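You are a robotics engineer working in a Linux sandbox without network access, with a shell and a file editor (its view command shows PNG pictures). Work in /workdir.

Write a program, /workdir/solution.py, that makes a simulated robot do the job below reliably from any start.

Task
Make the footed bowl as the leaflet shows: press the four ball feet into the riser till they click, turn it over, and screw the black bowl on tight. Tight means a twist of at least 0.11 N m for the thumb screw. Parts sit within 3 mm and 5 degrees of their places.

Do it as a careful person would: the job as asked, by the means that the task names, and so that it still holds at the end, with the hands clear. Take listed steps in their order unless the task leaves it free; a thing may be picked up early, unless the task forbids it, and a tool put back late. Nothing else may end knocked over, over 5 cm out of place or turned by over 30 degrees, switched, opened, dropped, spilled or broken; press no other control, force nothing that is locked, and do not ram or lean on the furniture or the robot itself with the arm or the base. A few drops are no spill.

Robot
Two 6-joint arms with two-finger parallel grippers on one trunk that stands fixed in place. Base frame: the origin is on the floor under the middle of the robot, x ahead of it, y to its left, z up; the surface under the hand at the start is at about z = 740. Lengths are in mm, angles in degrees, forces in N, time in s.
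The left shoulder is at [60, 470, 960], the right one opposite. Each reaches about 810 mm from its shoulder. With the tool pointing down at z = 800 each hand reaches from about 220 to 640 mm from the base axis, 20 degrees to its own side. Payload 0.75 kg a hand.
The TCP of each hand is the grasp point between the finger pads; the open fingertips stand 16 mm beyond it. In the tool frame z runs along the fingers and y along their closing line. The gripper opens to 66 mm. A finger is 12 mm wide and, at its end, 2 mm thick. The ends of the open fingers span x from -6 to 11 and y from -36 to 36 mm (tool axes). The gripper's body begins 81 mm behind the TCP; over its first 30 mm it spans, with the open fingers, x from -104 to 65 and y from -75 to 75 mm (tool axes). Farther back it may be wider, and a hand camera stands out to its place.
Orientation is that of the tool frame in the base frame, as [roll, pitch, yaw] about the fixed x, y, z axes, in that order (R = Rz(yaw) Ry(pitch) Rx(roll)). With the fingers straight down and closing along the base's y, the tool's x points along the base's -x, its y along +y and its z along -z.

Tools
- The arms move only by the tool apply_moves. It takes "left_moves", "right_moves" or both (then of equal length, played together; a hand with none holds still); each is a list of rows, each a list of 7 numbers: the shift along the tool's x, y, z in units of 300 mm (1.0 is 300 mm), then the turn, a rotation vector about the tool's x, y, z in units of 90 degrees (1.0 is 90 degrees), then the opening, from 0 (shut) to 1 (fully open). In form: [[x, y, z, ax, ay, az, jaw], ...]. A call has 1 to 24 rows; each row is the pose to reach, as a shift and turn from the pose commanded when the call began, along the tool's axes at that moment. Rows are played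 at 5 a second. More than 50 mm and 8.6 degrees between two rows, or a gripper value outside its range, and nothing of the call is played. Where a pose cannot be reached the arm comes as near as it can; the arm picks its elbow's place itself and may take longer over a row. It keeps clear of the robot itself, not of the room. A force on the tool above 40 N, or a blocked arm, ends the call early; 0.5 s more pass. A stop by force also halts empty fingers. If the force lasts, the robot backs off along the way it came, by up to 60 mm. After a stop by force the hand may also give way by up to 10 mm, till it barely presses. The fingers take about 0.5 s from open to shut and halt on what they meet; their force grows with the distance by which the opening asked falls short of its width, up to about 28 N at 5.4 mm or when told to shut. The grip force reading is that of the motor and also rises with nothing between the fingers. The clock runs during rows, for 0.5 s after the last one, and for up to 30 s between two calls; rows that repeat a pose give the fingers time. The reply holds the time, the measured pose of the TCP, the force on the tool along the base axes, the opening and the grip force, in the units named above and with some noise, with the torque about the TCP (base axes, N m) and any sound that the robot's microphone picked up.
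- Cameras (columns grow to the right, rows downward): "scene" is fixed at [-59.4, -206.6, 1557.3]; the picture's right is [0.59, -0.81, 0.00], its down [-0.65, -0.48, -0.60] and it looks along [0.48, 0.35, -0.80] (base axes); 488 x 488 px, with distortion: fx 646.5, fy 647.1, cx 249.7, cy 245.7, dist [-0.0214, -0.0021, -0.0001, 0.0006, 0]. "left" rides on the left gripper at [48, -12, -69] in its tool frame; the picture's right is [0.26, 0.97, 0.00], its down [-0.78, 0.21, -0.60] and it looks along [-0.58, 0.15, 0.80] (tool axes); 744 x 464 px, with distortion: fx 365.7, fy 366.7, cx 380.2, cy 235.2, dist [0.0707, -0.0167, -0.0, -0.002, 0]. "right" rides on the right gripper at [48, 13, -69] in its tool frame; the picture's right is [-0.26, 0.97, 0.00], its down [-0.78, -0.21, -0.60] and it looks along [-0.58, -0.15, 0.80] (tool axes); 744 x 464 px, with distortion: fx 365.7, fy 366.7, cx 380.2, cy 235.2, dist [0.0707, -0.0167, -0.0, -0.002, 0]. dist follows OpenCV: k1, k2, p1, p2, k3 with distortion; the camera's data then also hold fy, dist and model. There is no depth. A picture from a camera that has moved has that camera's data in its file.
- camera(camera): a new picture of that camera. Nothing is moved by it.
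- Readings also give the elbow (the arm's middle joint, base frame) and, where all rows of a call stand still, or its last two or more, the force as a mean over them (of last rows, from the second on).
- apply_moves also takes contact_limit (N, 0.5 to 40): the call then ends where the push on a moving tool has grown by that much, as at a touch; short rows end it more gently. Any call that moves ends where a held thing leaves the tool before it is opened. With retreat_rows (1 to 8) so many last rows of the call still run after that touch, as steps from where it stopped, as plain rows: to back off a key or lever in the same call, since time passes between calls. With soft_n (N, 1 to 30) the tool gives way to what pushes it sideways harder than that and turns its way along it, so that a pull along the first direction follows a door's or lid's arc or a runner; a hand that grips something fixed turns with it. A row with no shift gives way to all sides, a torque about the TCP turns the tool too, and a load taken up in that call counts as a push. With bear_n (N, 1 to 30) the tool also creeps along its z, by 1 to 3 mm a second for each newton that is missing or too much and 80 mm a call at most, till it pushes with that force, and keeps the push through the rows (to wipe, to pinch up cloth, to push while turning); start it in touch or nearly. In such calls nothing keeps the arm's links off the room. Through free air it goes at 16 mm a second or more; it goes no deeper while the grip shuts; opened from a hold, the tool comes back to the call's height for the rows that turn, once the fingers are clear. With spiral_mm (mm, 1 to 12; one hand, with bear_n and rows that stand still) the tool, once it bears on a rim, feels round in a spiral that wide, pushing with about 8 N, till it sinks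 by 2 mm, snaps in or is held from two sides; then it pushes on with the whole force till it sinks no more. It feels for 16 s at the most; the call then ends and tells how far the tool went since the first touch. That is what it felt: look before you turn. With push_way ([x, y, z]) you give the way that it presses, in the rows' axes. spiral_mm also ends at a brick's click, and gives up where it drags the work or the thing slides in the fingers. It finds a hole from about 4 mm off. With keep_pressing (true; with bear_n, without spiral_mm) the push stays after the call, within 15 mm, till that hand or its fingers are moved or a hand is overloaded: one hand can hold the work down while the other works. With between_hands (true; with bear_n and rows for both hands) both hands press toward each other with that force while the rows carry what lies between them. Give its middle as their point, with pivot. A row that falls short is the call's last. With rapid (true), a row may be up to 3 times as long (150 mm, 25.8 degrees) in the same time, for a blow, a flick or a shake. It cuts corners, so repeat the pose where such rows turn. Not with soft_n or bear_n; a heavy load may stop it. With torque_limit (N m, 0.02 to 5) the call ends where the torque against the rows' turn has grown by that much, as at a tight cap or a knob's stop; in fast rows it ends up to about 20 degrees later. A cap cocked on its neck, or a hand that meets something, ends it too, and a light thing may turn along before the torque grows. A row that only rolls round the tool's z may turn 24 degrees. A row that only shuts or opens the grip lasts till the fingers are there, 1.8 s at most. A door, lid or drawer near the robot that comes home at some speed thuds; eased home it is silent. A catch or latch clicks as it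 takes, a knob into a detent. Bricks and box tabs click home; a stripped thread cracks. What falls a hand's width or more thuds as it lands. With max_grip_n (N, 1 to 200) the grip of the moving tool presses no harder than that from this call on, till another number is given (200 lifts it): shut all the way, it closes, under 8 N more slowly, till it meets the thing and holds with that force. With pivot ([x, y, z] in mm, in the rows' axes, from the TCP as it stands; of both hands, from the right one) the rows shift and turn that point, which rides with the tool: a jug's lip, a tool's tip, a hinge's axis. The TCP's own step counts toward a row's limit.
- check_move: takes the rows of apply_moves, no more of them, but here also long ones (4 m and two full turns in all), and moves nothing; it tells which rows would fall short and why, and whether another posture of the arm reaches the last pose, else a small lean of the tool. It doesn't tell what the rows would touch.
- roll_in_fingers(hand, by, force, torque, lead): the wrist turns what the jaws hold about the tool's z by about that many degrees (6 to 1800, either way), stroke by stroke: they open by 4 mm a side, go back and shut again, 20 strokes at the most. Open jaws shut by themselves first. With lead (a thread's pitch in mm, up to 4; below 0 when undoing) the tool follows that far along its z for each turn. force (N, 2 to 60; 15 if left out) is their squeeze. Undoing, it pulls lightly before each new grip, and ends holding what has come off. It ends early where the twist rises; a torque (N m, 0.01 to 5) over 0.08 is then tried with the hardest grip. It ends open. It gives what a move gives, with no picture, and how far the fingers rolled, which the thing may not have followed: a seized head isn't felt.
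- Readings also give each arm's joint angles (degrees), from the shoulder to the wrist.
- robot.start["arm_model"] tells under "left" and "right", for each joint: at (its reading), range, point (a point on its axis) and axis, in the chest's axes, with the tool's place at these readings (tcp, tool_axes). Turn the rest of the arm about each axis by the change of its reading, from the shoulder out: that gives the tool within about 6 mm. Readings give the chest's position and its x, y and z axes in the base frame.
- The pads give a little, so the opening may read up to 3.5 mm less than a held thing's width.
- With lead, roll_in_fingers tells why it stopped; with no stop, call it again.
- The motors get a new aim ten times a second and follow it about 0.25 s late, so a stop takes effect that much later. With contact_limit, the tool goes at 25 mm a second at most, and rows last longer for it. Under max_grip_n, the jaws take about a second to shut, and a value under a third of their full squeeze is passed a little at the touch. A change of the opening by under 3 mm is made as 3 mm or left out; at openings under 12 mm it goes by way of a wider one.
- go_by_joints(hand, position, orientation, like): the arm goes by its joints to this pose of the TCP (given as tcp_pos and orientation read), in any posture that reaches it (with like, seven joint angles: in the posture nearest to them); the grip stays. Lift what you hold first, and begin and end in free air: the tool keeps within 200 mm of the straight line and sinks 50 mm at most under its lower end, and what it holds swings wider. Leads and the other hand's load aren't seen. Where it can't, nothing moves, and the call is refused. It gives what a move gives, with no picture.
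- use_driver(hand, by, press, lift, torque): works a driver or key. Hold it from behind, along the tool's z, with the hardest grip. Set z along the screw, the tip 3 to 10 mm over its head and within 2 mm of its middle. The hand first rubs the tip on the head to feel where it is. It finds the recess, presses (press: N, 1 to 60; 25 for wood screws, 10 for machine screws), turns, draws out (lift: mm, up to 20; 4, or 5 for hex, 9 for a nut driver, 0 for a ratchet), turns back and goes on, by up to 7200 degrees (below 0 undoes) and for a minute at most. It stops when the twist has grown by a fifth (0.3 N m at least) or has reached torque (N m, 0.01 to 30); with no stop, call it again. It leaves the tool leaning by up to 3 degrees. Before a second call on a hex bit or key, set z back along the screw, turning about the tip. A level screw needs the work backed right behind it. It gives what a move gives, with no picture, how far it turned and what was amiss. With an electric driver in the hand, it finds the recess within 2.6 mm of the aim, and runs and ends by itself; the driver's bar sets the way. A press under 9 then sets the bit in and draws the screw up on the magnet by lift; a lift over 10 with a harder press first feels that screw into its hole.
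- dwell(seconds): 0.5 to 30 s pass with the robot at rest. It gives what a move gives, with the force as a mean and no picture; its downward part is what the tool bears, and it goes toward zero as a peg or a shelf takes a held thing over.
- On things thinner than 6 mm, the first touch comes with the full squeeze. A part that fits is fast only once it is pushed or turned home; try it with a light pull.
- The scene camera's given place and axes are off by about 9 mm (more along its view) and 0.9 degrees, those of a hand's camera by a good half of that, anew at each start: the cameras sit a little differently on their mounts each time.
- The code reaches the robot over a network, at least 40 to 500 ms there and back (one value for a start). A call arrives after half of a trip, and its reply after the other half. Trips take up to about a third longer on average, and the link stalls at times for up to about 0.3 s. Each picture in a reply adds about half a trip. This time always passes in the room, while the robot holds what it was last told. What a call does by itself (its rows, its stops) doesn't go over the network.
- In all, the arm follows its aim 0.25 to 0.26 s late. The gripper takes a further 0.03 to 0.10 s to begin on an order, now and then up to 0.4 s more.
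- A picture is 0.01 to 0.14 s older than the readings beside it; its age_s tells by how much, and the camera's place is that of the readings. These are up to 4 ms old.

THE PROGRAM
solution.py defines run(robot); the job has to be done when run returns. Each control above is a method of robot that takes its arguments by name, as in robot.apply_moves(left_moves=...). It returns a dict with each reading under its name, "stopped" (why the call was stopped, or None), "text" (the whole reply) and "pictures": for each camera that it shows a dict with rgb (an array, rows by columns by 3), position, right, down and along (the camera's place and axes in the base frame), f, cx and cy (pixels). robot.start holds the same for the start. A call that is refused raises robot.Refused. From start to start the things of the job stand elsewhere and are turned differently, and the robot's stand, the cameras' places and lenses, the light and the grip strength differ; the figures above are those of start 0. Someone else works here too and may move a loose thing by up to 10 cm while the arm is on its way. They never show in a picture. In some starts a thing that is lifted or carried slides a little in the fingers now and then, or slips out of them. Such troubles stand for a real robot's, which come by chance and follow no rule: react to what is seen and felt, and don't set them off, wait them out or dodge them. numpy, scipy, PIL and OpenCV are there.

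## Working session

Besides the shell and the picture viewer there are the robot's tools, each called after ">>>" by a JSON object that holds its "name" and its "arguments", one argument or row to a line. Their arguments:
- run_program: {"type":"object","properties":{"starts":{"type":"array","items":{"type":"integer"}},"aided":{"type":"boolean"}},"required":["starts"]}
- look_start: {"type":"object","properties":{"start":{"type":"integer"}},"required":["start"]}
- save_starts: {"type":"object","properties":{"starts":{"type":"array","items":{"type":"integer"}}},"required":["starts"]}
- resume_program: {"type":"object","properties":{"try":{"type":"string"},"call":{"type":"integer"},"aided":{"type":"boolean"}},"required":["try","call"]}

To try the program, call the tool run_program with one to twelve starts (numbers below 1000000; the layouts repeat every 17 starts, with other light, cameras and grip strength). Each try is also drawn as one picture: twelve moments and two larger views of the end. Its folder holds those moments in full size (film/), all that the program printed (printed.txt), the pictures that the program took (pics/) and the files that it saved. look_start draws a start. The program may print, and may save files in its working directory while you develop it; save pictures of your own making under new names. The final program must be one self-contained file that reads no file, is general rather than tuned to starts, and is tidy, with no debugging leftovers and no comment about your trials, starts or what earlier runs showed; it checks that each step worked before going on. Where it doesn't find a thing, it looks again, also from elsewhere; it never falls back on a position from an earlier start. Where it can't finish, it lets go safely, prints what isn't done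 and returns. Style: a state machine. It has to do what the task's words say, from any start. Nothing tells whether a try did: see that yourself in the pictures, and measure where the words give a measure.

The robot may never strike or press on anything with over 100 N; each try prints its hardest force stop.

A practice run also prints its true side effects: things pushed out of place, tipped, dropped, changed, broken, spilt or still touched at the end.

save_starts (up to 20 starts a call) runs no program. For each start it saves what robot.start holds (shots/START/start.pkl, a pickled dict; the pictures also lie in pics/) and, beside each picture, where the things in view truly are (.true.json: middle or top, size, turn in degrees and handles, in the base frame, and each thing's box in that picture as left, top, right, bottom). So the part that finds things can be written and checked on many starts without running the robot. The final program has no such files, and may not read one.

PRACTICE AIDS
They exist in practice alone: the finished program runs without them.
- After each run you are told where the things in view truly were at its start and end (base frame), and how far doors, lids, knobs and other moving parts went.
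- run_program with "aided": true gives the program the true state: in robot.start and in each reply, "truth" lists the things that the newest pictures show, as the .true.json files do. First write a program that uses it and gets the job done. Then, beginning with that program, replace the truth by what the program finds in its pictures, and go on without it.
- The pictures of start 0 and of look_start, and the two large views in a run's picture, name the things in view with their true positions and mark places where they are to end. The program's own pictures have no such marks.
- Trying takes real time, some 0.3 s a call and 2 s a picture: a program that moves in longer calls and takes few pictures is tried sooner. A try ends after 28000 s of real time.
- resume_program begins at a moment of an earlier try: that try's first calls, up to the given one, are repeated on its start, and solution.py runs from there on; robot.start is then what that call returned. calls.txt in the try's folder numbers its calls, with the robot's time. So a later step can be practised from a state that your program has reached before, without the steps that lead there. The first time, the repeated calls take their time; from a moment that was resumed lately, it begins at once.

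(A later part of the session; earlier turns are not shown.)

```bash
cd /workdir; cat parts/10_base.py parts/50_room.py
```

```text
"""Build the footed bowl: feet into the riser, riser turned over, bowl screwed on.

Lengths are in mm and angles in degrees.  The hand cameras are calibrated on the
grid of the cutting mat and on the fingertips while the job runs, and every
grasp and fit is aimed by a fresh picture.
"""
import copy  #dev
import traceback  #dev
from contextlib import suppress
from dataclasses import dataclass
from enum import Enum, auto

import cv2
import numpy as np
from scipy import ndimage
from scipy.optimize import least_squares
from scipy.spatial.transform import Rotation

# ---------------------------------------------------------------- dimensions

TABLE_Z = 740.0
MAT_Z = 749.0
GRID_PITCH = 20.0
BALL_R = 12.1
PIN_R = 4.0
PIN_END = 21.7                  # from the ball's middle to the end of its pin
RISER_R = 55.0
RISER_H = 18.0
RISER_CHAMFER = 1.0
SOCKET_RING = 38.0
SOCKET_R = 4.4
SOCKET_BEYOND = 1.6             # seen aslant, a chamfered socket lies this far beyond its dark patch
BORE_R = 3.4
SEATED = 11.0                   # from the riser's face to the middle of a fitted ball
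STANDING_TOP = MAT_Z + BALL_R + SEATED + RISER_H
SEAT_DEPTH = 3.0
INSERT_R = 3.0                  # of the threaded hole in the seat
INSERT_DEPTH = 2.0              # under the riser's face
FOOT_R = 27.0                   # of the bowl's foot
BOWL_R = 68.0
BOWL_H = 50.0
BOWL_WALL = 2.3
BOWL_FLOOR = 46.0               # under its rim
BOWL_HOLE_R = 3.6
BOWL_ON_RISER = STANDING_TOP - SEAT_DEPTH + BOWL_H
HEAD_R = 13.0
HEAD_H = 14.0
SCREW_H = 34.0
SCREW_SHAPE = [[(11, 0), (13.2, 2.3), (13.2, 13.7), (11, 16)],   # head, collar and shank: radius, depth under the top
               [(8.7, 16), (8.7, 22.4)], [(2.8, 22.4), (2.8, 33.3), (2.2, 34)]]
COLLAR_DEPTH = 22.4             # of the collar's face, under the head's top
SCREW_TOP = 787.0               # of its head, in its holder
HOLDER_HOLE_R = 3.3
SCREW_SET = BOWL_ON_RISER - BOWL_FLOOR + 27.0   # the same, set in the riser
SCREW_TRAVEL = 6.0              # from there till it is tight

SHOULDER = {"left": np.array([60.0, 470.0, 960.0]), "right": np.array([60.0, -470.0, 960.0])}
HANDED = {"left": -1.0, "right": 1.0}
UPPER_ARM = np.array([60.0, 0.0, 300.0])
FOREARM = 299.7
HAND = 199.7
JOINT_LOW = np.array([-170.0, -100.0, 32.0, -170.0, -100.0, -170.0])
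JOINT_HIGH = np.array([170.0, 66.0, 172.0, 170.0, 121.0, 170.0])
JOINT_RESERVE = np.array([2.0, 2.0, 7.0, 2.0, 2.0, 2.0])        # beyond these, for the small moves at the work
FULL_OPEN = 66.0
UP = np.array([0.0, 0.0, 1.0])


class Setback(Exception):
    """A step did not work; it may be tried again."""


# ------------------------------------------------------------------ geometry

def rot_x(angle):
    c, s = np.cos(np.radians(angle)), np.sin(np.radians(angle))
    return np.array([[1, 0, 0], [0, c, -s], [0, s, c]])


def rot_y(angle):
    c, s = np.cos(np.radians(angle)), np.sin(np.radians(angle))
    return np.array([[c, 0, s], [0, 1, 0], [-s, 0, c]])


def rot_z(angle):
    c, s = np.cos(np.radians(angle)), np.sin(np.radians(angle))
    return np.array([[c, -s, 0], [s, c, 0], [0, 0, 1]])


def turn(vector):
    """The rotation matrix of a rotation vector."""
    return cv2.Rodrigues(np.radians(np.asarray(vector, float)))[0]


def turn_of(matrix):
    """The rotation vector of a rotation matrix."""
    return Rotation.from_matrix(matrix).as_rotvec(degrees=True)


def length(v):
    return np.linalg.norm(v, axis=-1)


def span(a, b):
    """The level distance between points."""
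    return length((a - b)[..., :2])


def unit(v):
    v = np.asarray(v, float)
    return v / np.maximum(length(v), 1e-12)[..., None]


def angle_between(a, b):
    return np.degrees(np.arccos(np.clip(np.sum(unit(a) * unit(b), -1), -1, 1)))


def swing(a, b):
    """The smallest rotation that takes direction a to direction b."""
    return turn(unit(np.cross(a, b)) * angle_between(a, b))


def bearing(v):
    return np.degrees(np.arctan2(v[1], v[0]))


def level(heading):
    """The level unit vector(s) with that heading."""
    a = np.radians(heading)
    return np.stack([np.cos(a), np.sin(a), np.zeros_like(a)], -1)


def at_height(point, z):
    return np.array([point[0], point[1], z], float)


def across(axis):
    """Two unit vectors at right angles to an axis and to each other."""
    u = unit(np.cross(axis, [1.0, 0, 0] if abs(axis[0]) < 0.8 else [0, 1.0, 0]))
    return u, np.cross(axis, u)


def ring(axis, count):
    """Unit vectors evenly spread round an axis."""
    u, v = across(unit(axis))
    a = np.arange(count)[:, None] * 2 * np.pi / count
    return np.cos(a) * u + np.sin(a) * v


def tool_axes(heading, lean=0.0, roll=0.0):
    """Fingers down, leaning toward the heading; with no roll the camera is on the low side."""
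    return rot_z(heading) @ rot_y(180 - lean) @ rot_z(roll)


# ---------------------------------------------------------------- kinematics

def linkage(side, q):
    """TCP, tool axes, elbow and wrist for six joint angles."""
    s = HANDED[side]
    waist = rot_z(s * q[0])
    elbow = SHOULDER[side] + waist @ rot_y(q[1]) @ UPPER_ARM
    fore = waist @ rot_y(q[1] + q[2] - 90)
    wrist = elbow + FOREARM * fore[:, 0]
    axes = fore @ rot_x(s * q[3]) @ rot_y(q[4]) @ rot_x(s * q[5]) @ rot_y(90)
    return wrist + HAND * axes[:, 2], axes, elbow, wrist


def jacobian(side, q):
    """Shift (mm) and turn (degrees) of the TCP for a degree of each joint."""
    s = HANDED[side]
    tcp, axes, elbow, wrist = linkage(side, q)
    waist = rot_z(s * q[0])
    fore = waist @ rot_y(q[1] + q[2] - 90) @ rot_x(s * q[3])
    hinges = np.array([s * UP, waist[:, 1], waist[:, 1], s * fore[:, 0], fore[:, 1], s * axes[:, 2]])
    points = np.array([SHOULDER[side], SHOULDER[side], elbow, wrist, wrist, wrist])
    return np.vstack([np.radians(np.cross(hinges, tcp - points).T), hinges.T])


def postures(side, tcp, axes):
    """The elbow-up joint angles, wrist bent either way, that reach a pose."""
    s = HANDED[side]
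    wrist = tcp - HAND * axes[:, 2] - SHOULDER[side]
    upper, far = length(UPPER_ARM), length(wrist)
    if not 60 < far < upper + FOREARM:
        return []
    offset = np.degrees(np.arctan2(UPPER_ARM[0], UPPER_ARM[2]))
    lift = np.arccos((upper ** 2 + far ** 2 - FOREARM ** 2) / (2 * upper * far))
    fold = np.arccos((upper ** 2 + FOREARM ** 2 - far ** 2) / (2 * upper * FOREARM))
    heading = bearing(wrist)
    q2 = np.degrees(np.arctan2(length(wrist[:2]), wrist[2]) - lift) - offset
    q3 = 180 - np.degrees(fold) + offset
    m = (rot_z(heading) @ rot_y(q2 + q3 - 90)).T @ axes @ rot_y(-90)
    return [np.array([s * heading, q2, q3,
                      s * np.degrees(np.arctan2(b * m[1, 0], -b * m[2, 0])),
                      b * np.degrees(np.arccos(np.clip(m[0, 0], -1, 1))),
                      s * np.degrees(np.arctan2(b * m[0, 1], b * m[0, 2]))]) for b in (1, -1)]


def joints_at(side, tcp, axes, near):
    """The joint angles of a pose that lies close to that of the angles `near`."""
    weight = np.array([1, 1, 1, 3, 3, 3.0])
    q = np.array(near, float)
    for _ in range(3):
        p, r = linkage(side, q)[:2]
        miss = np.r_[tcp - p, turn_of(axes @ r.T)] * weight
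        j = jacobian(side, q) * weight[:, None]
        q += np.linalg.solve(j.T @ j + 0.01 * np.eye(6), j.T @ miss)
    return q


# ---------------------------------------------------------------------- room

FINGER_BALLS = np.array([[1, 1, 13.5, 2.5], [6.5, 1, 13.5, 2.5], [-2, 2.5, 3, 3.5], [7, 2.5, 3, 3.5],
                         [-7, 5, -10, 5], [10, 5, -10, 5], [-12, 9, -25, 8], [14, 9, -25, 8], [1, 14, -25, 8],
                         [-14, 14, -45, 12], [16, 14, -45, 12], [-14, 14, -60, 12], [16, 14, -60, 12]])
BODY_BALLS = np.array([[x, y, -81, 13] for x in (-19, 19) for y in np.linspace(-64, 64, 7)]
                      + [[54, y, z, 9] for y in (-17, 0, 17) for z in (-75, -90)]
                      + [[x, y, z, 10] for x in (-107, -88, -69) for y in (-19, 0, 19) for z in (-99, -121)]
                      + [[0, 0, z, 42] for z in (-125, -160, -200)])


class Room:
    """What stands on the table, for keeping clear of it."""

    CELL, CORNER, SHAPE = 2.5, np.array([100.0, -520.0]), (260, 470)
    MAT_WIDTH, LEAFLET_LEAN, LEAFLET_TOP, CLUTTER_TOP = 535.0, 36.0, 1020.0, 768.0
    STAND_FRONT, STAND_TOP, OUTSIDE_TOP = 190.0, 840.0, 810.0

    def __init__(self):
        rows, cols = np.indices(self.SHAPE)
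        self.cells = np.dstack([self.CORNER[0] + self.CELL * rows, self.CORNER[1] + self.CELL * cols,
                                np.full(self.SHAPE, MAT_Z)])
        self.bare, self.shown = np.zeros(self.SHAPE, bool), np.zeros(self.SHAPE, bool)
        self.mat_near, self.mat_middle, self.leaflet_foot = 200.0, 150.0, 540.0
        self.to_clutter = np.zeros(self.SHAPE)
        self.things = {}

    def cells_in(self, views):
        """The cells that some pictures show, and those of them that one shows as bare mat."""
        shown, bare = np.zeros(self.SHAPE, bool), np.zeros(self.SHAPE, bool)
        for view in views:
            pixels = view.project(self.cells)
            here = view.shows(pixels) & (length(self.cells - view.pos) < 2.2 * (view.pos[2] - MAT_Z))
            shown |= here
            bare |= here & (sample(mat_mask(view).astype(np.float32), pixels) > 0.5)
        return shown, bare

    def take_in(self, views):
        shown, bare = self.cells_in(views)
        self.shown |= shown
        self.bare |= bare
        self.update()

    def offset_of(self, views):
        """The shift by whole squares of the grid that lays the edges in these pictures on those seen before."""
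        def edges(shown, bare):
            inner = ndimage.binary_erosion(shown, iterations=4)
            return np.array(np.gradient(ndimage.gaussian_filter(bare.astype(float), 1.2))) * inner

        old, new = edges(self.shown, self.bare), edges(*self.cells_in(views))

        def match(squares):
            moved = np.roll(new, np.multiply(squares, round(GRID_PITCH / self.CELL)), (1, 2))
            return np.prod(np.maximum(np.sum(old * moved, (1, 2)), 1))

        print("match", sorted((-int(match((i, j))), i, j) for i in range(-4, 5) for j in range(-4, 5))[:3])  #dev
        second, best = sorted(((i, j) for i in range(-4, 5) for j in range(-4, 5)), key=match)[-2:]
        return GRID_PITCH * np.array(best) if match(best) > 1.6 * match(second) else None

    def find_mat(self):
        """Place the mat, and the leaflet that stands on it, by the largest patch of cells seen bare."""
        patches = ndimage.label(self.bare)[0]
        mat = patches == np.bincount(patches.ravel(), self.bare.ravel()).argmax()
        xs, ys = self.cells[:, 0, 0], self.cells[0, :, 1]
        window = np.ones(round(self.MAT_WIDTH / self.CELL))
        middle = ys[np.convolve(np.minimum(mat.sum(0), 40), window, "same").argmax()]
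        wide = xs[mat[:, np.abs(ys - middle) < 180].sum(1) > 30]
        if not 100 < len(wide) < 200:
            raise Setback("the mat was not made out")
        self.mat_near, self.mat_middle, self.leaflet_foot = wide[0], middle, wide[-1] + self.CELL
        self.update()

    def update(self):
        clutter = (self.inside_mat(self.cells) > 8) & ~ndimage.binary_closing(self.bare)
        self.to_clutter = ndimage.distance_transform_edt(~clutter) * self.CELL

    def clear_round(self, point, radius):
        self.bare |= span(self.cells, point) < radius
        self.update()

    def inside_mat(self, points):
        """How far points lie inside the mat's near and side edges."""
        return np.minimum(points[..., 0] - self.mat_near, self.MAT_WIDTH / 2 - np.abs(points[..., 1] - self.mat_middle))

    def to_leaflet(self, points):
        x, y, z = np.moveaxis(points, -1, 0)
        lean = np.radians(self.LEAFLET_LEAN)
        face = (self.leaflet_foot - x) * np.cos(lean) + (z - MAT_Z) * np.sin(lean)
        return np.maximum.reduce([face, np.abs(y - self.mat_middle) - 220, z - self.LEAFLET_TOP])

    def to_bowl(self, points):
        """The distance of points from the bowl's wall; for points under the table, as seen from above."""
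        if "bowl" not in self.things:
            return np.full(points.shape[:-1], np.inf)
        rim, radius, top = self.things["bowl"]
        out, z = span(points, rim), points[..., 2]
        wall = np.abs(np.hypot(out, 1.2 * np.maximum(2 * rim[2] - top - z, 0)) - radius + 6) - 6
        return np.where(z < TABLE_Z, out - radius, np.maximum(wall, z - top))

    def hides(self, eye, point):
        """Whether the leaflet, the bowl or the screw stands between an eye and a thing's middle."""
        line = np.linspace(eye, point + 15 * unit(eye - point), 50)
        screw = self.things.get("screw", [point])[0]
        if span(screw, point) > 25 and length(line - screw).min() < HEAD_R + 6:
            return True
        return min(self.to_leaflet(line).min(), self.to_bowl(line).min() - 3) < 0

    def within_work(self, points):
        near = np.minimum(*(span(points, shoulder) for shoulder in SHOULDER.values()))
        return ((points[..., 0] > self.STAND_FRONT) & (np.abs(points[..., 1]) < 520) & (near < 700)
                & (self.to_leaflet(points) > 5))

    def floor(self, point):
        """The height of what a small thing at this place rests on."""
        for name, reach, depth in (("bowl", 45, BOWL_FLOOR), ("riser", RISER_R, 0)):
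            if name in self.things and span(point, self.things[name][0]) < reach:
                return self.things[name][0][2] - depth
        return MAT_Z if self.inside_mat(point) > -6 else TABLE_Z

    def to_things(self, points, skip=()):
        """The distance of points from everything that stands on the table."""
        index = np.clip(((points[..., :2] - self.CORNER) / self.CELL).round().astype(int), 0, np.array(self.SHAPE) - 1)
        z = points[..., 2]
        gaps = [self.to_leaflet(points) - 6,
                np.maximum(self.MAT_WIDTH / 2 + 150 - np.abs(points[..., 1] - self.mat_middle), z - self.OUTSIDE_TOP),
                np.maximum(self.to_clutter[index[..., 0], index[..., 1]] - 2, z - self.CLUTTER_TOP)]
        for name, (centre, radius, top) in self.things.items():
            if name not in skip:
                gaps.append(self.to_bowl(points) if name == "bowl" else np.maximum(span(points, centre) - radius, z - top))
        return np.minimum.reduce(gaps)

    def gap(self, arm, q, opening=None, skip=(), load=None):
        """The least distance of the hand, and of balls that stand for its load, from the room."""
        tcp, axes = arm.cal.tool(q)
        finger = FINGER_BALLS + [0, (arm.width if opening is None else opening) / 2, 0, 0]
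        balls = np.vstack([finger, finger * [1, -1, 1, 1], BODY_BALLS] + ([] if load is None else [load]))
        points = tcp + balls[:, :3] @ axes.T
        floor = points[:, 2] - np.where(self.inside_mat(points) > -5, MAT_Z, TABLE_Z)
        floor += np.where(balls[:, 3] < 4, 2 * (floor - balls[:, 3]), 0)     # fingertips may work close to it
        rotation, shift = arm.cal.frame(arm.cal.x)
        stand = np.maximum((points - shift) @ rotation[:, 0] - self.STAND_FRONT, points[:, 2] - self.STAND_TOP)
        return (np.minimum.reduce([self.to_things(points, skip), floor, stand]) - balls[:, 3]).min()


def strain(q):
    """A cost for postures near a joint's limit, the stretched arm or the straight wrist."""
    margin = np.minimum(q - JOINT_LOW, JOINT_HIGH - q)
    return np.sum(np.maximum(1 - margin / 15, 0) ** 2) * 4 + 6 * max(1 - abs(q[4]) / 25, 0) ** 2


def line_path(arm, start, *poses):
    """Joint angles along straight ways from a posture through (TCP, axes) poses, or None."""
    path = [start]
    for tcp, axes in poses:
        p, r = arm.cal.tool(path[-1])
        twist = turn_of(axes @ r.T)
        parts = int(max(length(tcp - p) / 12, length(twist) / 4)) + 1
        for share in np.arange(1, parts + 1) / parts:
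            options = arm.cal.postures(p + share * (tcp - p), turn(share * twist) @ r, JOINT_RESERVE)
            q = min(options, key=lambda o: np.abs(o - path[-1]).max(), default=None)
            if q is None or np.abs(q - path[-1]).max() > 30:
                return None
            path.append(q)
    return path[1:]


def free_path(room, arm, start, goal, **hand):
    """A way through joint space from one posture to another that keeps clear of the room, or None."""
    def raised(q, up):
        tcp, axes = arm.cal.tool(q)
        return [q] + (up and line_path(arm, q, (tcp + up * UP, axes)) or [])

    ends = room.gap(arm, start, **hand), room.gap(arm, goal, **hand)
    best, widest = None, min(*ends, 8.0) - 2
    for up, rise, fold in ((0, 0, 0), (0, 8, 0), (0, 16, 4), (50, 0, 0), (0, 25, 10), (50, 16, 4), (0, 35, 15),
                           (110, 0, 0), (110, 16, 4), (50, 35, 15), (0, 50, 20), (110, 50, 20)):
        out, back = raised(start, up), raised(goal, up)[::-1]
        lifted = np.clip(np.array([out[-1], back[0]]) + [0, -rise, fold, 0, 0, 0], JOINT_LOW + 1, JOINT_HIGH - 1)
        corners = [*out, *lifted, *back]
        path = np.vstack([np.linspace(a, b, int(np.abs((b - a) * [1, 1, 1, 0.5, 0.5, 0.5]).max() / 1.5) + 2)[1:]
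                          for a, b in zip(corners, corners[1:])])
        excused = np.minimum(*(gap - 2 + 1.5 * np.abs(path - q).max(1) for gap, q in zip(ends, (start, goal))))
        gaps = np.array([room.gap(arm, q, **hand) for q in path])
        narrowest = gaps[gaps < excused].min(initial=35.0)
        if narrowest > widest:
            best, widest = path, narrowest
        if widest >= 35:
            break
    return best


@dataclass
class Reach:
    """The tool's axes at a piece of work, and the posture from which the way in to it is free."""
    cost: float
    axes: np.ndarray
    standoff: np.ndarray
    gap: float


def best_reach(room, arm, point, grip_at, choices, rise=0.0, back=0.0, margin=8.0, **hand):
    """The best of (tool axes, cost) choices for bringing a point of the tool to a place, or None.

    The way in comes along the tool's z for `back` mm, then straight down for `rise` mm.
    """
    now, options = arm.q, []
    for axes, cost in choices:
        tcp = point - axes @ grip_at
        options += [(cost + strain(q) + np.abs(q - now).max() / 400, q, tcp, axes)
                    for q in arm.cal.postures(tcp, axes)]
    best = None
    for cost, q, tcp, axes in sorted(options, key=lambda o: o[0]):
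        if best and cost >= best.cost:
            break
        gap = room.gap(arm, q, **hand)
        cost += 3 * max(1 - gap / margin, 0) ** 2
        if gap < 0 or (best and cost >= best.cost):
            continue
        way_out = line_path(arm, q, (tcp + rise * UP, axes), (tcp + rise * UP - back * axes[:, 2], axes))
        if way_out and min(room.gap(arm, w, **hand) for w in way_out) > min(gap, 5) - 1:
            cost += strain(way_out[-1]) / 2
            if not best or cost < best.cost:
                best = Reach(cost, axes, way_out[-1], gap)
    return best
```

```bash
cd /workdir; sed -n 1,480p parts/60_job.py
```

```text
# ------------------------------------------------------------------- the job

BALL_GRIP = np.array([4.0, 0.0, 9.0])           # where a ball sits between the fingers
WALL_GRIP = np.array([4.0, 0.0, 7.0])           # where the fingers hold the bowl's wall
WALL_SPOT, WALL_SLOPE = np.array([65.0, 0.0, -9.0]), 13.0       # that spot from the rim's middle; the wall's slope
BOWL_DROOP = rot_x(4.0)                         # how the held bowl hangs by its weight
HEAD_GRIP = np.array([3.0, 0.0, 7.0])           # where the middle of the screw's head sits
TWIST_GRIP = np.array([0.5, 0.0, 5.5])          # the same, on the wrist's axis, for turning it
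BALL_PRESS = np.array([3.8, 0.0, 28.1])         # where a ball lies under the shut fingertips
PAST_BOWL = unit([-0.42, -0.40, 1.02])          # the way in which the camera sees past a held bowl
SIGHT_GAP = np.array([13.0, 0.0, 16.0])         # the camera sees best past this point between the fingertips
LEVEL_GRIPS = [(tool_axes(heading, lean, roll), lean) for heading in range(0, 360, 15)
               for lean in (0, 12, 24, 36, 45) for roll in (0, 180) if lean or not roll]
FIRST_LOOKS = [(380, 130, 1000, 0, -10), (300, 100, 990, -10, -12), (400, 200, 960, -80, 10),
               (450, 150, 990, 0, 0), (400, 150, 960, 70, 0), (330, 60, 940, -45, 15)]

# The held ball's way while the riser is tipped over its rim, and the open fingers' way out from under it:
# distance ahead of the riser's new place, height over the mat, lean of the hand.
TIP_ONTO_RIM = [(64, 120, 55), (62, 97, 57)]
TIP_OVER = [(46, 91, 58), (28, 84, 59)]
TIP_DOWN = [(5, 76, 60), (-28, 50, 65)]
SLIP_OUT = [(-62, 30, 60), (-82, 36, 56), (-100, 80, 45)]
STROKE = 270.0
TIGHT_TWIST = 0.165             # N m over the wrist's own friction; leaves a margin over the 0.11 asked for
RISER_PARTS = ["riser"] + [("fitted", k) for k in range(4)]


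class State(Enum):
    SURVEY = auto()
    CHECK_RISER = auto()
    TAKE_FOOT = auto()
    LAY_DOWN = auto()
    FIT_FOOT = auto()
    PRESS_FEET = auto()
    TURN_OVER = auto()
    CHECK_TOP = auto()
    TAKE_BOWL = auto()
    SET_BOWL = auto()
    CHECK_BOWL = auto()
    TAKE_SCREW = auto()
    STAND_SCREW = auto()
    SET_SCREW = auto()
    TIGHTEN = auto()
    FINISH = auto()
    RECOVER = auto()
    DONE = auto()


@dataclass
class Hold:
    """What a hand holds: its middle and its pointing way in the tool's frame, and how it was taken."""
    arm: Arm
    name: str
    centre: np.ndarray
    way: np.ndarray
    width: float = 0.0
    home: np.ndarray = None

    @property
    def load(self):
        """Balls (x, y, z, radius) that bound the thing."""
        if self.name == "bowl":
            balls = turned_points(self.centre, -self.way, [(52, 14), (24, 36)], 10)
            return np.c_[balls, np.full(len(balls), 16)]
        return np.array([[*self.centre, HEAD_R], [*(self.tip - 4 * self.way), PIN_R]])

    @property
    def tip(self):
        """The middle of the end that goes into its place."""
        return self.centre + {"screw": SCREW_H - HEAD_H / 2, "bowl": BOWL_H}.get(self.name, PIN_END) * self.way

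    def upright(self, step):
        """Choices of the tool's axes with which the thing points straight down."""
        return [(rot_z(heading) @ swing(self.way, -UP), 0) for heading in range(0, 360, step)]


class Job:
    """The state machine: each state is the method of its name, and returns the next state."""

    def __init__(self, robot):
        readings = dict(robot.start)
        self.robot, self.room = robot, Room()
        self.left, self.right = Arm(robot, "left", readings), Arm(robot, "right", readings)
        self.parked = set()
        self.held = None
        self.surveys = self.setbacks = self.retakes = 0
        self.feet, self.mishaps, self.laid = [], [], []
        self.riser, self.heading, self.filled = None, 0.0, np.zeros(4, bool)
        self.clicked, self.holder = [], None
        self.tipped = self.turned = self.bowl_on = self.screw_in = self.tight = False
        self.insert_offset = np.zeros(3)

    # ---- moving and looking

    def travel(self, arm, goal, pace=40.0, **hand):
        """Bring an arm to a posture through free air, with the other arm out of the way."""
        self.park(self.right if arm is self.left else self.left)
        self.parked.discard(arm.side)
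        self.move(arm, goal, pace, **hand)

    def move(self, arm, goal, pace, **hand):
        if self.held and self.held.arm is arm:
            hand["load"] = self.held.load
        path = free_path(self.room, arm, arm.q, goal, **hand)
        if path is None:
            raise Setback("no free way for the %s arm" % arm.side)
        arm.journey(path, pace)

    def park(self, arm):
        if arm.side not in self.parked:
            self.move(arm, self.lookout(arm, 380, 470, 1040, 0, 0), 40.0)
            self.parked.add(arm.side)

    @staticmethod
    def lookout(arm, x, y, z, heading, lean):
        """The posture for a pose given as the left arm's, mirrored for the right one, or None."""
        s = -HANDED[arm.side]
        options = postures(arm.side, np.array([x, s * y, z], float), tool_axes(s * heading, lean))
        return min((q for q in options if strain(q) < 2), key=lambda q: abs(q[3]), default=None)

    def look_at(self, arm, point, distance, unlike=None):
        """A picture of a place from that far off; if an earlier one is given, from another side."""
        sight = unit(SIGHT_GAP - arm.cal.mount)
        choices = [(axes, angle_between(axes @ sight, -UP) / 40 + lean / 60
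                    + 8 * self.room.hides(point - distance * axes @ sight, point))
                   for axes, lean in LEVEL_GRIPS if lean < 40]
        if unlike:
            choices = [(axes, cost + max(35 - angle_between(axes @ sight, point - unlike.pos), 0) / 5)
                       for axes, cost in choices]
        reach = best_reach(self.room, arm, point, arm.cal.mount + distance * sight, choices,
                           margin=20, opening=FULL_OPEN)
        if reach is None:
            raise Setback("no place to look from")
        arm.opening = FULL_OPEN
        self.travel(arm, reach.standoff, opening=FULL_OPEN)
        view = arm.look()
        self.room.take_in([view])
        self.notice_bowl(view)
        return view

    def look_twice(self, place, distance, arm=None):
        """Two pictures of a place from different sides."""
        arm = arm or self.arm_for(place)
        first = self.look_at(arm, place, distance)
        return [first, self.look_at(arm, place, distance, unlike=first)]

    def arm_for(self, place):
        return self.left if span(place, SHOULDER["left"]) < max(span(place, SHOULDER["right"]), 620) else self.right

    def notice_bowl(self, view):
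        """Keep track of the bowl, in case it has been moved."""
        if "bowl" in self.room.things:
            old = self.room.things["bowl"][0]
            places = level_grid(old, 120, 8.0)
            rim, score = find_bowl([view], places[self.room.to_leaflet(places) > 40])
            if score > 0.45 and span(rim, old) > 20:
                print("bowl moved", old, rim, score)  #dev
                self.note_bowl(rim)

    def note_bowl(self, rim):
        tilted = self.room.inside_mat(rim) < 25
        self.room.things["bowl"] = (rim, BOWL_R + 5, rim[2] + (20 if tilted else 2))
        self.room.clear_round(rim, BOWL_R + 10)

    def note_riser(self, top):
        self.riser = top
        self.room.clear_round(top, RISER_R + 6)
        self.room.things["riser"] = (top, RISER_R, top[2])
        for k, socket in enumerate(socket_places(top, self.heading)):
            self.room.things.pop(("fitted", k), None)
            if self.filled[k] and not self.turned:
                self.room.things["fitted", k] = (socket, BALL_R, socket[2] + SEATED + BALL_R)

    def note_feet(self, feet):
        self.feet = feet
        for k in range(12):
            self.room.things.pop(("foot", k), None)
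        for k, centre in enumerate(feet[:12]):
            self.room.things["foot", k] = (centre, BALL_R + 1, centre[2] + BALL_R)

    def note_screw(self, middle, height=HEAD_R):
        self.room.things["screw"] = (middle, HEAD_R + 2, middle[2] + height)

    # ---- finding everything

    def survey(self):
        """Look over the whole table with both hands, place everything on it, and see how far the job is."""
        room, views = self.room, []
        wanted = np.full(room.SHAPE, 2.0)
        self.surveys += 1
        for arm in (self.left, self.right):
            own = self.sweep(arm, wanted)
            if not arm.cal.settled:
                self.settle(arm, own)
            room.take_in(own)
            room.find_mat()
            arm.cal.border = room.mat_middle - room.MAT_WIDTH / 2 - 60
            views += own
        room.shown, room.bare = room.cells_in(views)
        room.find_mat()
        places = room.cells[::2, ::2].reshape(-1, 3)
        places = places[room.within_work(places)]
        heights = [MAT_Z + BOWL_H, BOWL_ON_RISER][:1 + self.turned]
        rim, score = max((find_bowl(views, places[::2] + (z - MAT_Z) * UP) for z in heights), key=lambda o: o[1])
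        print("bowl", rim, score)  #dev
        self.bowl_on = bool(score > 0.4 and rim[2] > STANDING_TOP + HEAD_R)
        if score > 0.4:
            self.note_bowl(rim)
        if self.bowl_on:
            top = at_height(rim, STANDING_TOP)
        else:
            places, heights = places[room.inside_mat(places) > 20], [MAT_Z + RISER_H, STANDING_TOP][:1 + self.tipped]
            top, score = max((find_riser(views, places + (z - MAT_Z) * UP) for z in heights), key=lambda o: o[1])
            print("riser", top, score)  #dev
            if score < 0.4:
                raise Setback("the riser was not seen")
        self.turned = bool(top[2] > MAT_Z + RISER_H + SEATED)
        self.note_riser(top)
        gold = gold_things(views, room, [at_height(top, SCREW_SET - HEAD_H / 2)] if self.screw_in else [])
        gold = [p for p in gold if span(p, top) > RISER_R + 5]
        print("gold", *gold)  #dev
        self.sort_gold(gold)
        return State.CHECK_BOWL if self.bowl_on else State.CHECK_TOP if self.turned else State.CHECK_RISER

    def sort_gold(self, gold):
        """Tell the loose feet from the screw, which is where it was or else is found by a close look."""
        def feet():
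            return [p for p in gold if "screw" not in self.room.things or span(p, self.room.things["screw"][0]) > 25]

        self.note_feet(feet())
        if len(self.feet) == len(gold) and not self.screw_in:
            for place in sorted(gold, key=lambda p: -p[2]):
                if self.sight_screw(place):
                    break
            self.note_feet(feet())

    def sweep(self, arm, wanted):
        """Pictures from above, each chosen to show the most of what is still wanted on the arm's side."""
        arm.opening, views = FULL_OPEN, []
        if arm.cal.settled:
            arm.cal.loosen()
        else:
            arm.cal = Calibration(arm.side, arm.cal.mount, arm.cal.aim)
            for q in self.first_looks(arm):
                self.travel(arm, q)
                views.append(arm.look())
        cells, wanted = self.room.cells[::8, ::8], wanted[::8, ::8]
        work = self.room.within_work(cells - [60, 0, 0] * np.array(not self.left.cal.settled))
        work &= (span(cells, SHOULDER[arm.side]) < 640) & (cells[..., 0] > 220) & (np.abs(cells[..., 1]) < 440)
        for view in views:
            wanted -= arm.would_show(view.q, cells)
        options = [(q, arm.would_show(q, cells)) for q in self.lookouts(arm)]

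        def worth(option):
            q, seen = option
            novel = min([length(arm.cal.camera(q)[0] - view.pos) / 60 for view in views] + [1])
            return np.sum(np.maximum(wanted, 0) ** 2 * work * seen) * novel / (1 + np.abs(q - arm.q).max() / 500)

        while len(views) < 12 and worth(best := max(options, key=worth)) > 20:
            self.travel(arm, best[0])
            views.append(arm.look())
            wanted -= best[1]
        print(arm.side, len(views), "views", sum(v.on_grid for v in views), "on grid", arm.cal.finger_fits, "unseen", np.sum((wanted > 1) * work), np.sum((wanted > 0) * work))  #dev
        return views

    def lookouts(self, arm):
        """Postures well above the table, other ones at each survey."""
        slip = 27 * ((self.surveys - 1) % 3)
        options = [self.lookout(arm, x + slip, y + slip, 990, heading, lean) for x in (270, 350, 430)
                   for y in range(-70, 480, 90) for heading in range(-90, 91, 45) for lean in (-15, 0, 15)]
        return [q for q in options if q is not None and self.room.gap(arm, q) > 40]

    def first_looks(self, arm):
        """Varied postures that show the mat's grid; the right arm goes by what the left one has seen."""
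        if arm is self.left:
            slip = 25 * ((self.surveys - 1) % 3)
            options = [self.lookout(arm, x, y + slip, *rest) for x, y, *rest in FIRST_LOOKS]
            return [q for q in options if q is not None]
        frame = slice(arm.cal.HEADING, arm.cal.ORIGIN.stop)
        arm.cal.x[frame], arm.cal.border = self.left.cal.x[frame], self.left.cal.border
        cells = self.room.cells[::8, ::8]
        bare = self.room.bare[::8, ::8] & (self.room.inside_mat(cells) > 0)
        options = [(np.sum(arm.would_show(q, cells) * bare / length(cells - arm.cal.camera(q)[0]) ** 3), q)
                   for q in self.lookouts(arm)]
        chosen = []
        for _ in range(6):
            chosen.append(max(options, key=lambda o: o[0] * min([length(o[1] - q) for q in chosen] + [60]))[1])
        return chosen[:1] + sorted(chosen[1:], key=lambda q: q[5])

    def settle(self, arm, views):
        """Fix an arm's frame to the mat's grid, the right arm's to the same square as the left's."""
        for view in views:
            arm.place(view)
        if sum(view.on_grid for view in views) < 3:
            raise Setback("the mat's grid was not made out")
        for view in views:
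            view.pos, view.axes = arm.cal.camera(view.q)
        offset = self.room.offset_of(views) if arm is self.right else np.zeros(2)
        if offset is None:
            raise Setback("the two hands' pictures were not matched")
        arm.cal.x[arm.cal.ORIGIN] -= offset
        arm.cal.settled = True
        for view in views:
            arm.place(view)

    # ---- the feet

    def check_riser(self):
        """Measure the riser and see which of its sockets are filled."""
        view = self.look_at(self.left, self.riser, 225)
        top = fit_riser(view, self.riser)
        if top is None:
            raise Setback("the riser is not where it was")
        bore = fit_hole(view, top, BORE_R)
        top = top if bore is None else bore
        heading = socket_heading(view, top)
        if heading is None:
            raise Setback("the riser's sockets were not made out")
        sockets = socket_places(top, heading)
        strays = [ball for ball in balls_on(view, top) if span(sockets, ball).min() > 7]
        self.heading = heading
        self.filled = np.array([has_ball(view, socket + SEATED * UP) and all(span(socket, ball) > 12 for ball in strays)
                                for socket in sockets])
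        self.note_riser(top)
        self.note_feet([foot for foot in self.feet if span(foot, top) > RISER_R] + strays)
        print("riser", top, heading, self.filled, bore is not None, strays)  #dev
        if self.filled.sum() > len(self.clicked):
            return State.PRESS_FEET
        return State.TURN_OVER if self.filled.all() else State.TAKE_FOOT

    def fitter(self, name):
        """The arm that puts a foot into its socket, or the screw into its holder."""
        return self.left if name == "foot" else self.arm_for(self.holder)

    def fitting_grasp(self, name, centre, way, skip=()):
        """The grasp of a lying thing from behind with which it can be put in at once, or None."""
        tilt = angle_between(way, -UP)
        choices = [(tool_axes(bearing(way), lean, 180), (tilt - lean - 45) / 8)
                   for lean in range(12, 41, 2) if 38 < tilt - lean < 57]
        reach = best_reach(self.room, self.fitter(name), centre, BALL_GRIP, choices, back=55, opening=40, skip=skip)
        return reach if reach and reach.gap > 2 and reach.cost < 5 else None

    def carrying_grasp(self, name, centre, way, skip):
        """The arm and the best grasp by which to lay a thing anew."""
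        eye = self.left.cal.mount * [1, 0, 1] - BALL_GRIP - [0, 0, 35]
        choices = [(axes, lean / 40 + 3 * (way @ axes[:, 1]) ** 2 + max(angle_between(way, axes[:, 2]) - 125, 0) / 8
                    + 4 * self.room.hides(centre + axes @ eye, centre))
                   for axes, lean in LEVEL_GRIPS if abs(way @ axes[:, 1]) < (0.65 if name == "foot" else 0.2)]
        options = [(arm, best_reach(self.room, arm, centre, BALL_GRIP, choices, back=55, opening=40, skip=skip))
                   for arm in (self.left, self.right)]
        options = [(arm, reach) for arm, reach in options if reach]
        if not options:
            raise Setback("a %s lies where no hand can take it" % name)
        return min(options, key=lambda o: o[1].cost + 0.7 * (o[0] is not self.fitter(name)))

    def pick_up(self, name, key, centre, way, sight):
        """Lift a lying foot or screw, sighting it anew on the way in; true if it is held so that it can be put in."""
        self.room.clear_round(centre, BALL_R + 4)
        self.room.clear_round(centre + 17 * way, PIN_R + 8)
        reach = self.fitting_grasp(name, centre, way, [key]) if centre[2] > MAT_Z + BALL_R - 1 else None
        fitting = reach is not None
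        arm, reach = (self.fitter(name), reach) if fitting else self.carrying_grasp(name, centre, way, [key])
        print(name, centre, "tilt %.0f heading %.0f" % (angle_between(way, -UP), bearing(way)), arm.side, "fit" if fitting else "carry", "lean %.0f gap %.1f cost %.1f" % (angle_between(reach.axes[:, 2], -UP), reach.gap, reach.cost))  #dev
        arm.opening = 40
        self.travel(arm, reach.standoff, opening=40)
        centre = sight(arm.look(), centre)
        arm.glide(centre - reach.axes @ (BALL_GRIP + [0, 0, 18]), reach.axes, 12)
        centre = sight(arm.look(), centre)
        self.close_in(arm, reach.axes, BALL_GRIP, centre)
        self.grasp(Hold(arm, name, BALL_GRIP, way @ arm.pose()[1]), 20, 27.5)
        view = arm.look()
        with suppress(Setback):
            self.held.centre = (sight(view, centre) - view.tool[0]) @ view.tool[1]
        print("   held at", self.held.centre, arm.width)  #dev
        arm.shift(50 * UP)
        return fitting

    @staticmethod
    def sight_foot(view, guess, slack=18.0):
        """The middle of the foot that a picture shows near a place, at that place's height."""
        spots = [view.on_level(pixel, guess[2]) for pixel, _ in gold_spots(view)]
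        spots = [p for p in spots if span(p, guess) < slack] or [guess]
        centre = fit_ball(view, min(spots, key=lambda p: span(p, guess)))
        if centre is None:
            raise Setback("a foot is not where it was")
        return view.on_level(view.project(centre), guess[2])

    def take_foot(self):
        """Pick up the next loose foot, to fit it if it lies well and else to lay it anew."""
        if not self.feet:
            raise Setback("no loose foot was seen")
        index = min(range(len(self.feet)), key=lambda k: span(self.feet[k], SHOULDER["left"])
                    + 500 * sum(span(self.feet[k], place) < 20 for place in self.mishaps))
        guess = self.feet[index]
        self.mishaps.append(guess)
        sights = []
        for view in self.look_twice(guess, 165):
            guess = self.sight_foot(view, guess, 35.0)
            sights.append((view, guess))
        centre = meet(sights)
        raised = centre[2] - BALL_R - self.room.floor(centre)
        print("   raised %.1f" % raised)  #dev
        if abs(raised) > 13:
            raise Setback("a golden thing is no foot")
        centre[2] -= raised * (abs(raised) < 3)
        way, _ = find_pin([(view, view.on_level(view.project(p), centre[2])) for view, p in sights], resting_ways())
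        self.room.things["foot", index] = (centre, BALL_R + 1, centre[2] + BALL_R)
        fitting = self.pick_up("foot", ("foot", index), centre, way, self.sight_foot)
        self.mishaps.pop()
        self.note_feet(self.feet[:index] + self.feet[index + 1:])
        return State.FIT_FOOT if fitting and self.measure_pin(self.held.arm.look()) else State.LAY_DOWN

    def grasp(self, hold, least, most):
        hold.arm.shut_on(hold.name, least, most)
        self.held, hold.width, hold.home = hold, hold.arm.width, hold.arm.q

    def close_in(self, arm, axes, point, target):
        """Bring a point of the tool exactly to a place near by."""
        arm.glide(target - axes @ point, axes, 8)
        goal = arm.goal
        for _ in range(2):
            miss = target - arm.where(point)
            if length(miss) < 1.2:
                break
            tcp, now = arm.pose()
            goal = goal + 0.8 * (arm.line_to((tcp + miss, now))[-1] - arm.q)
            arm.step(goal)

    def measure_pin(self, view, pale=True):
        """See how the held foot's pin points; true if it can be fitted so."""
        held = self.held
        tcp, axes = view.tool
        seen = fit_ball(view, tcp + axes @ held.centre)
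        if seen is None:
            return False
        ways = np.array([axes @ rot_x(side) @ rot_y(lean) @ UP for lean in range(15, 75, 3) for side in range(-21, 22, 3)])
        way, score = find_pin([(view, seen)], ways, pale, None if pale else axes @ held.way)
        held.centre = (view.pos + unit(seen - view.pos) * length(tcp + axes @ held.centre - view.pos) - tcp) @ axes
        if score > 0.5:
            held.way = way @ axes
        print("   in hand", held.centre, (seen - tcp) @ axes, "alpha %.1f side %.1f score %.1f" % (angle_between(held.way, UP), np.degrees(np.arcsin(held.way[1])), score))  #dev
        return score > 0.5 and angle_between(held.way, UP) < 61 and abs(held.way[1]) < 0.2

    def laying_choices(self, heading):
        """Choices of the tool's axes with which the held thing points along a heading, best nearly at rest."""
        pin = self.held.way
        side = unit(np.cross(pin, np.cross([0, 1.0, 0], pin)))
        in_hand = np.array([np.cross(side, pin), side, pin])
        choices = [(rot_z(heading) @ rot_y(180 - tilt) @ rot_z(roll + half) @ in_hand, (tilt - 74) / 12 + abs(roll) / 50)
                   for tilt in (74, 84, 96, 110, 125) for roll in (-25, 0, 25) for half in (0, 180)]
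        return [(axes, cost + lean / 60) for axes, cost in choices if (lean := angle_between(axes[:, 2], -UP)) < 47]

    def lay_down(self):
        """Lay the held foot or screw on a free part of the mat, if possible so that it can be taken for putting in."""
        room, held = self.room, self.held
        arm, here, shoulder = held.arm, held.arm.where(held.centre), SHOULDER[self.fitter(held.name).side]
        spots = room.cells[::12, ::12].reshape(-1, 3) + (BALL_R if held.name == "foot" else HEAD_R) * UP
        spots = spots[(room.inside_mat(spots) > 25) & (room.to_things(spots - 25 * UP) > 42) & room.within_work(spots)]
        costs = (span(spots, here) / 300 + np.maximum(span(spots, shoulder) - 530, 0) / 40
                 + np.maximum(span(spots, SHOULDER[arm.side]) - 560, 0) / 50
                 + sum(1.0 * (span(spots, place) < 40) for place in self.laid))
        best = None
        for cost, spot in sorted(zip(costs, spots), key=lambda o: o[0])[:40]:
            if best and cost > best[0] - 1:
                break
            headings = np.arange(0, 360, 15)
            grasps = [self.fitting_grasp(held.name, spot, rot_z(heading) @ rot_y(100) @ UP) for heading in headings]
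            prices = np.array([grasp.cost / 3 if grasp else 6.0 for grasp in grasps])
            choices = [(axes, extra + price) for heading, price in zip(headings, ndimage.maximum_filter1d(prices, 3, mode="wrap"))
                       for axes, extra in self.laying_choices(heading)]
            reach = best_reach(room, arm, spot, held.centre, choices, rise=45, opening=38)
            if reach and (not best or cost + reach.cost < best[0]):
                best = cost + reach.cost, spot, reach
        if best is None:
            raise Setback("no free place to lay a %s down" % held.name)
        _, spot, reach = best
        print("   lay at", spot, "cost %.1f lean %.0f tilt %.0f heading %.0f" % (best[0], angle_between(reach.axes[:, 2], -UP), angle_between(reach.axes @ held.way, -UP), bearing(reach.axes @ held.way)))  #dev
        self.travel(arm, reach.standoff, 25.0)
        self.notice_bowl(arm.look())
```

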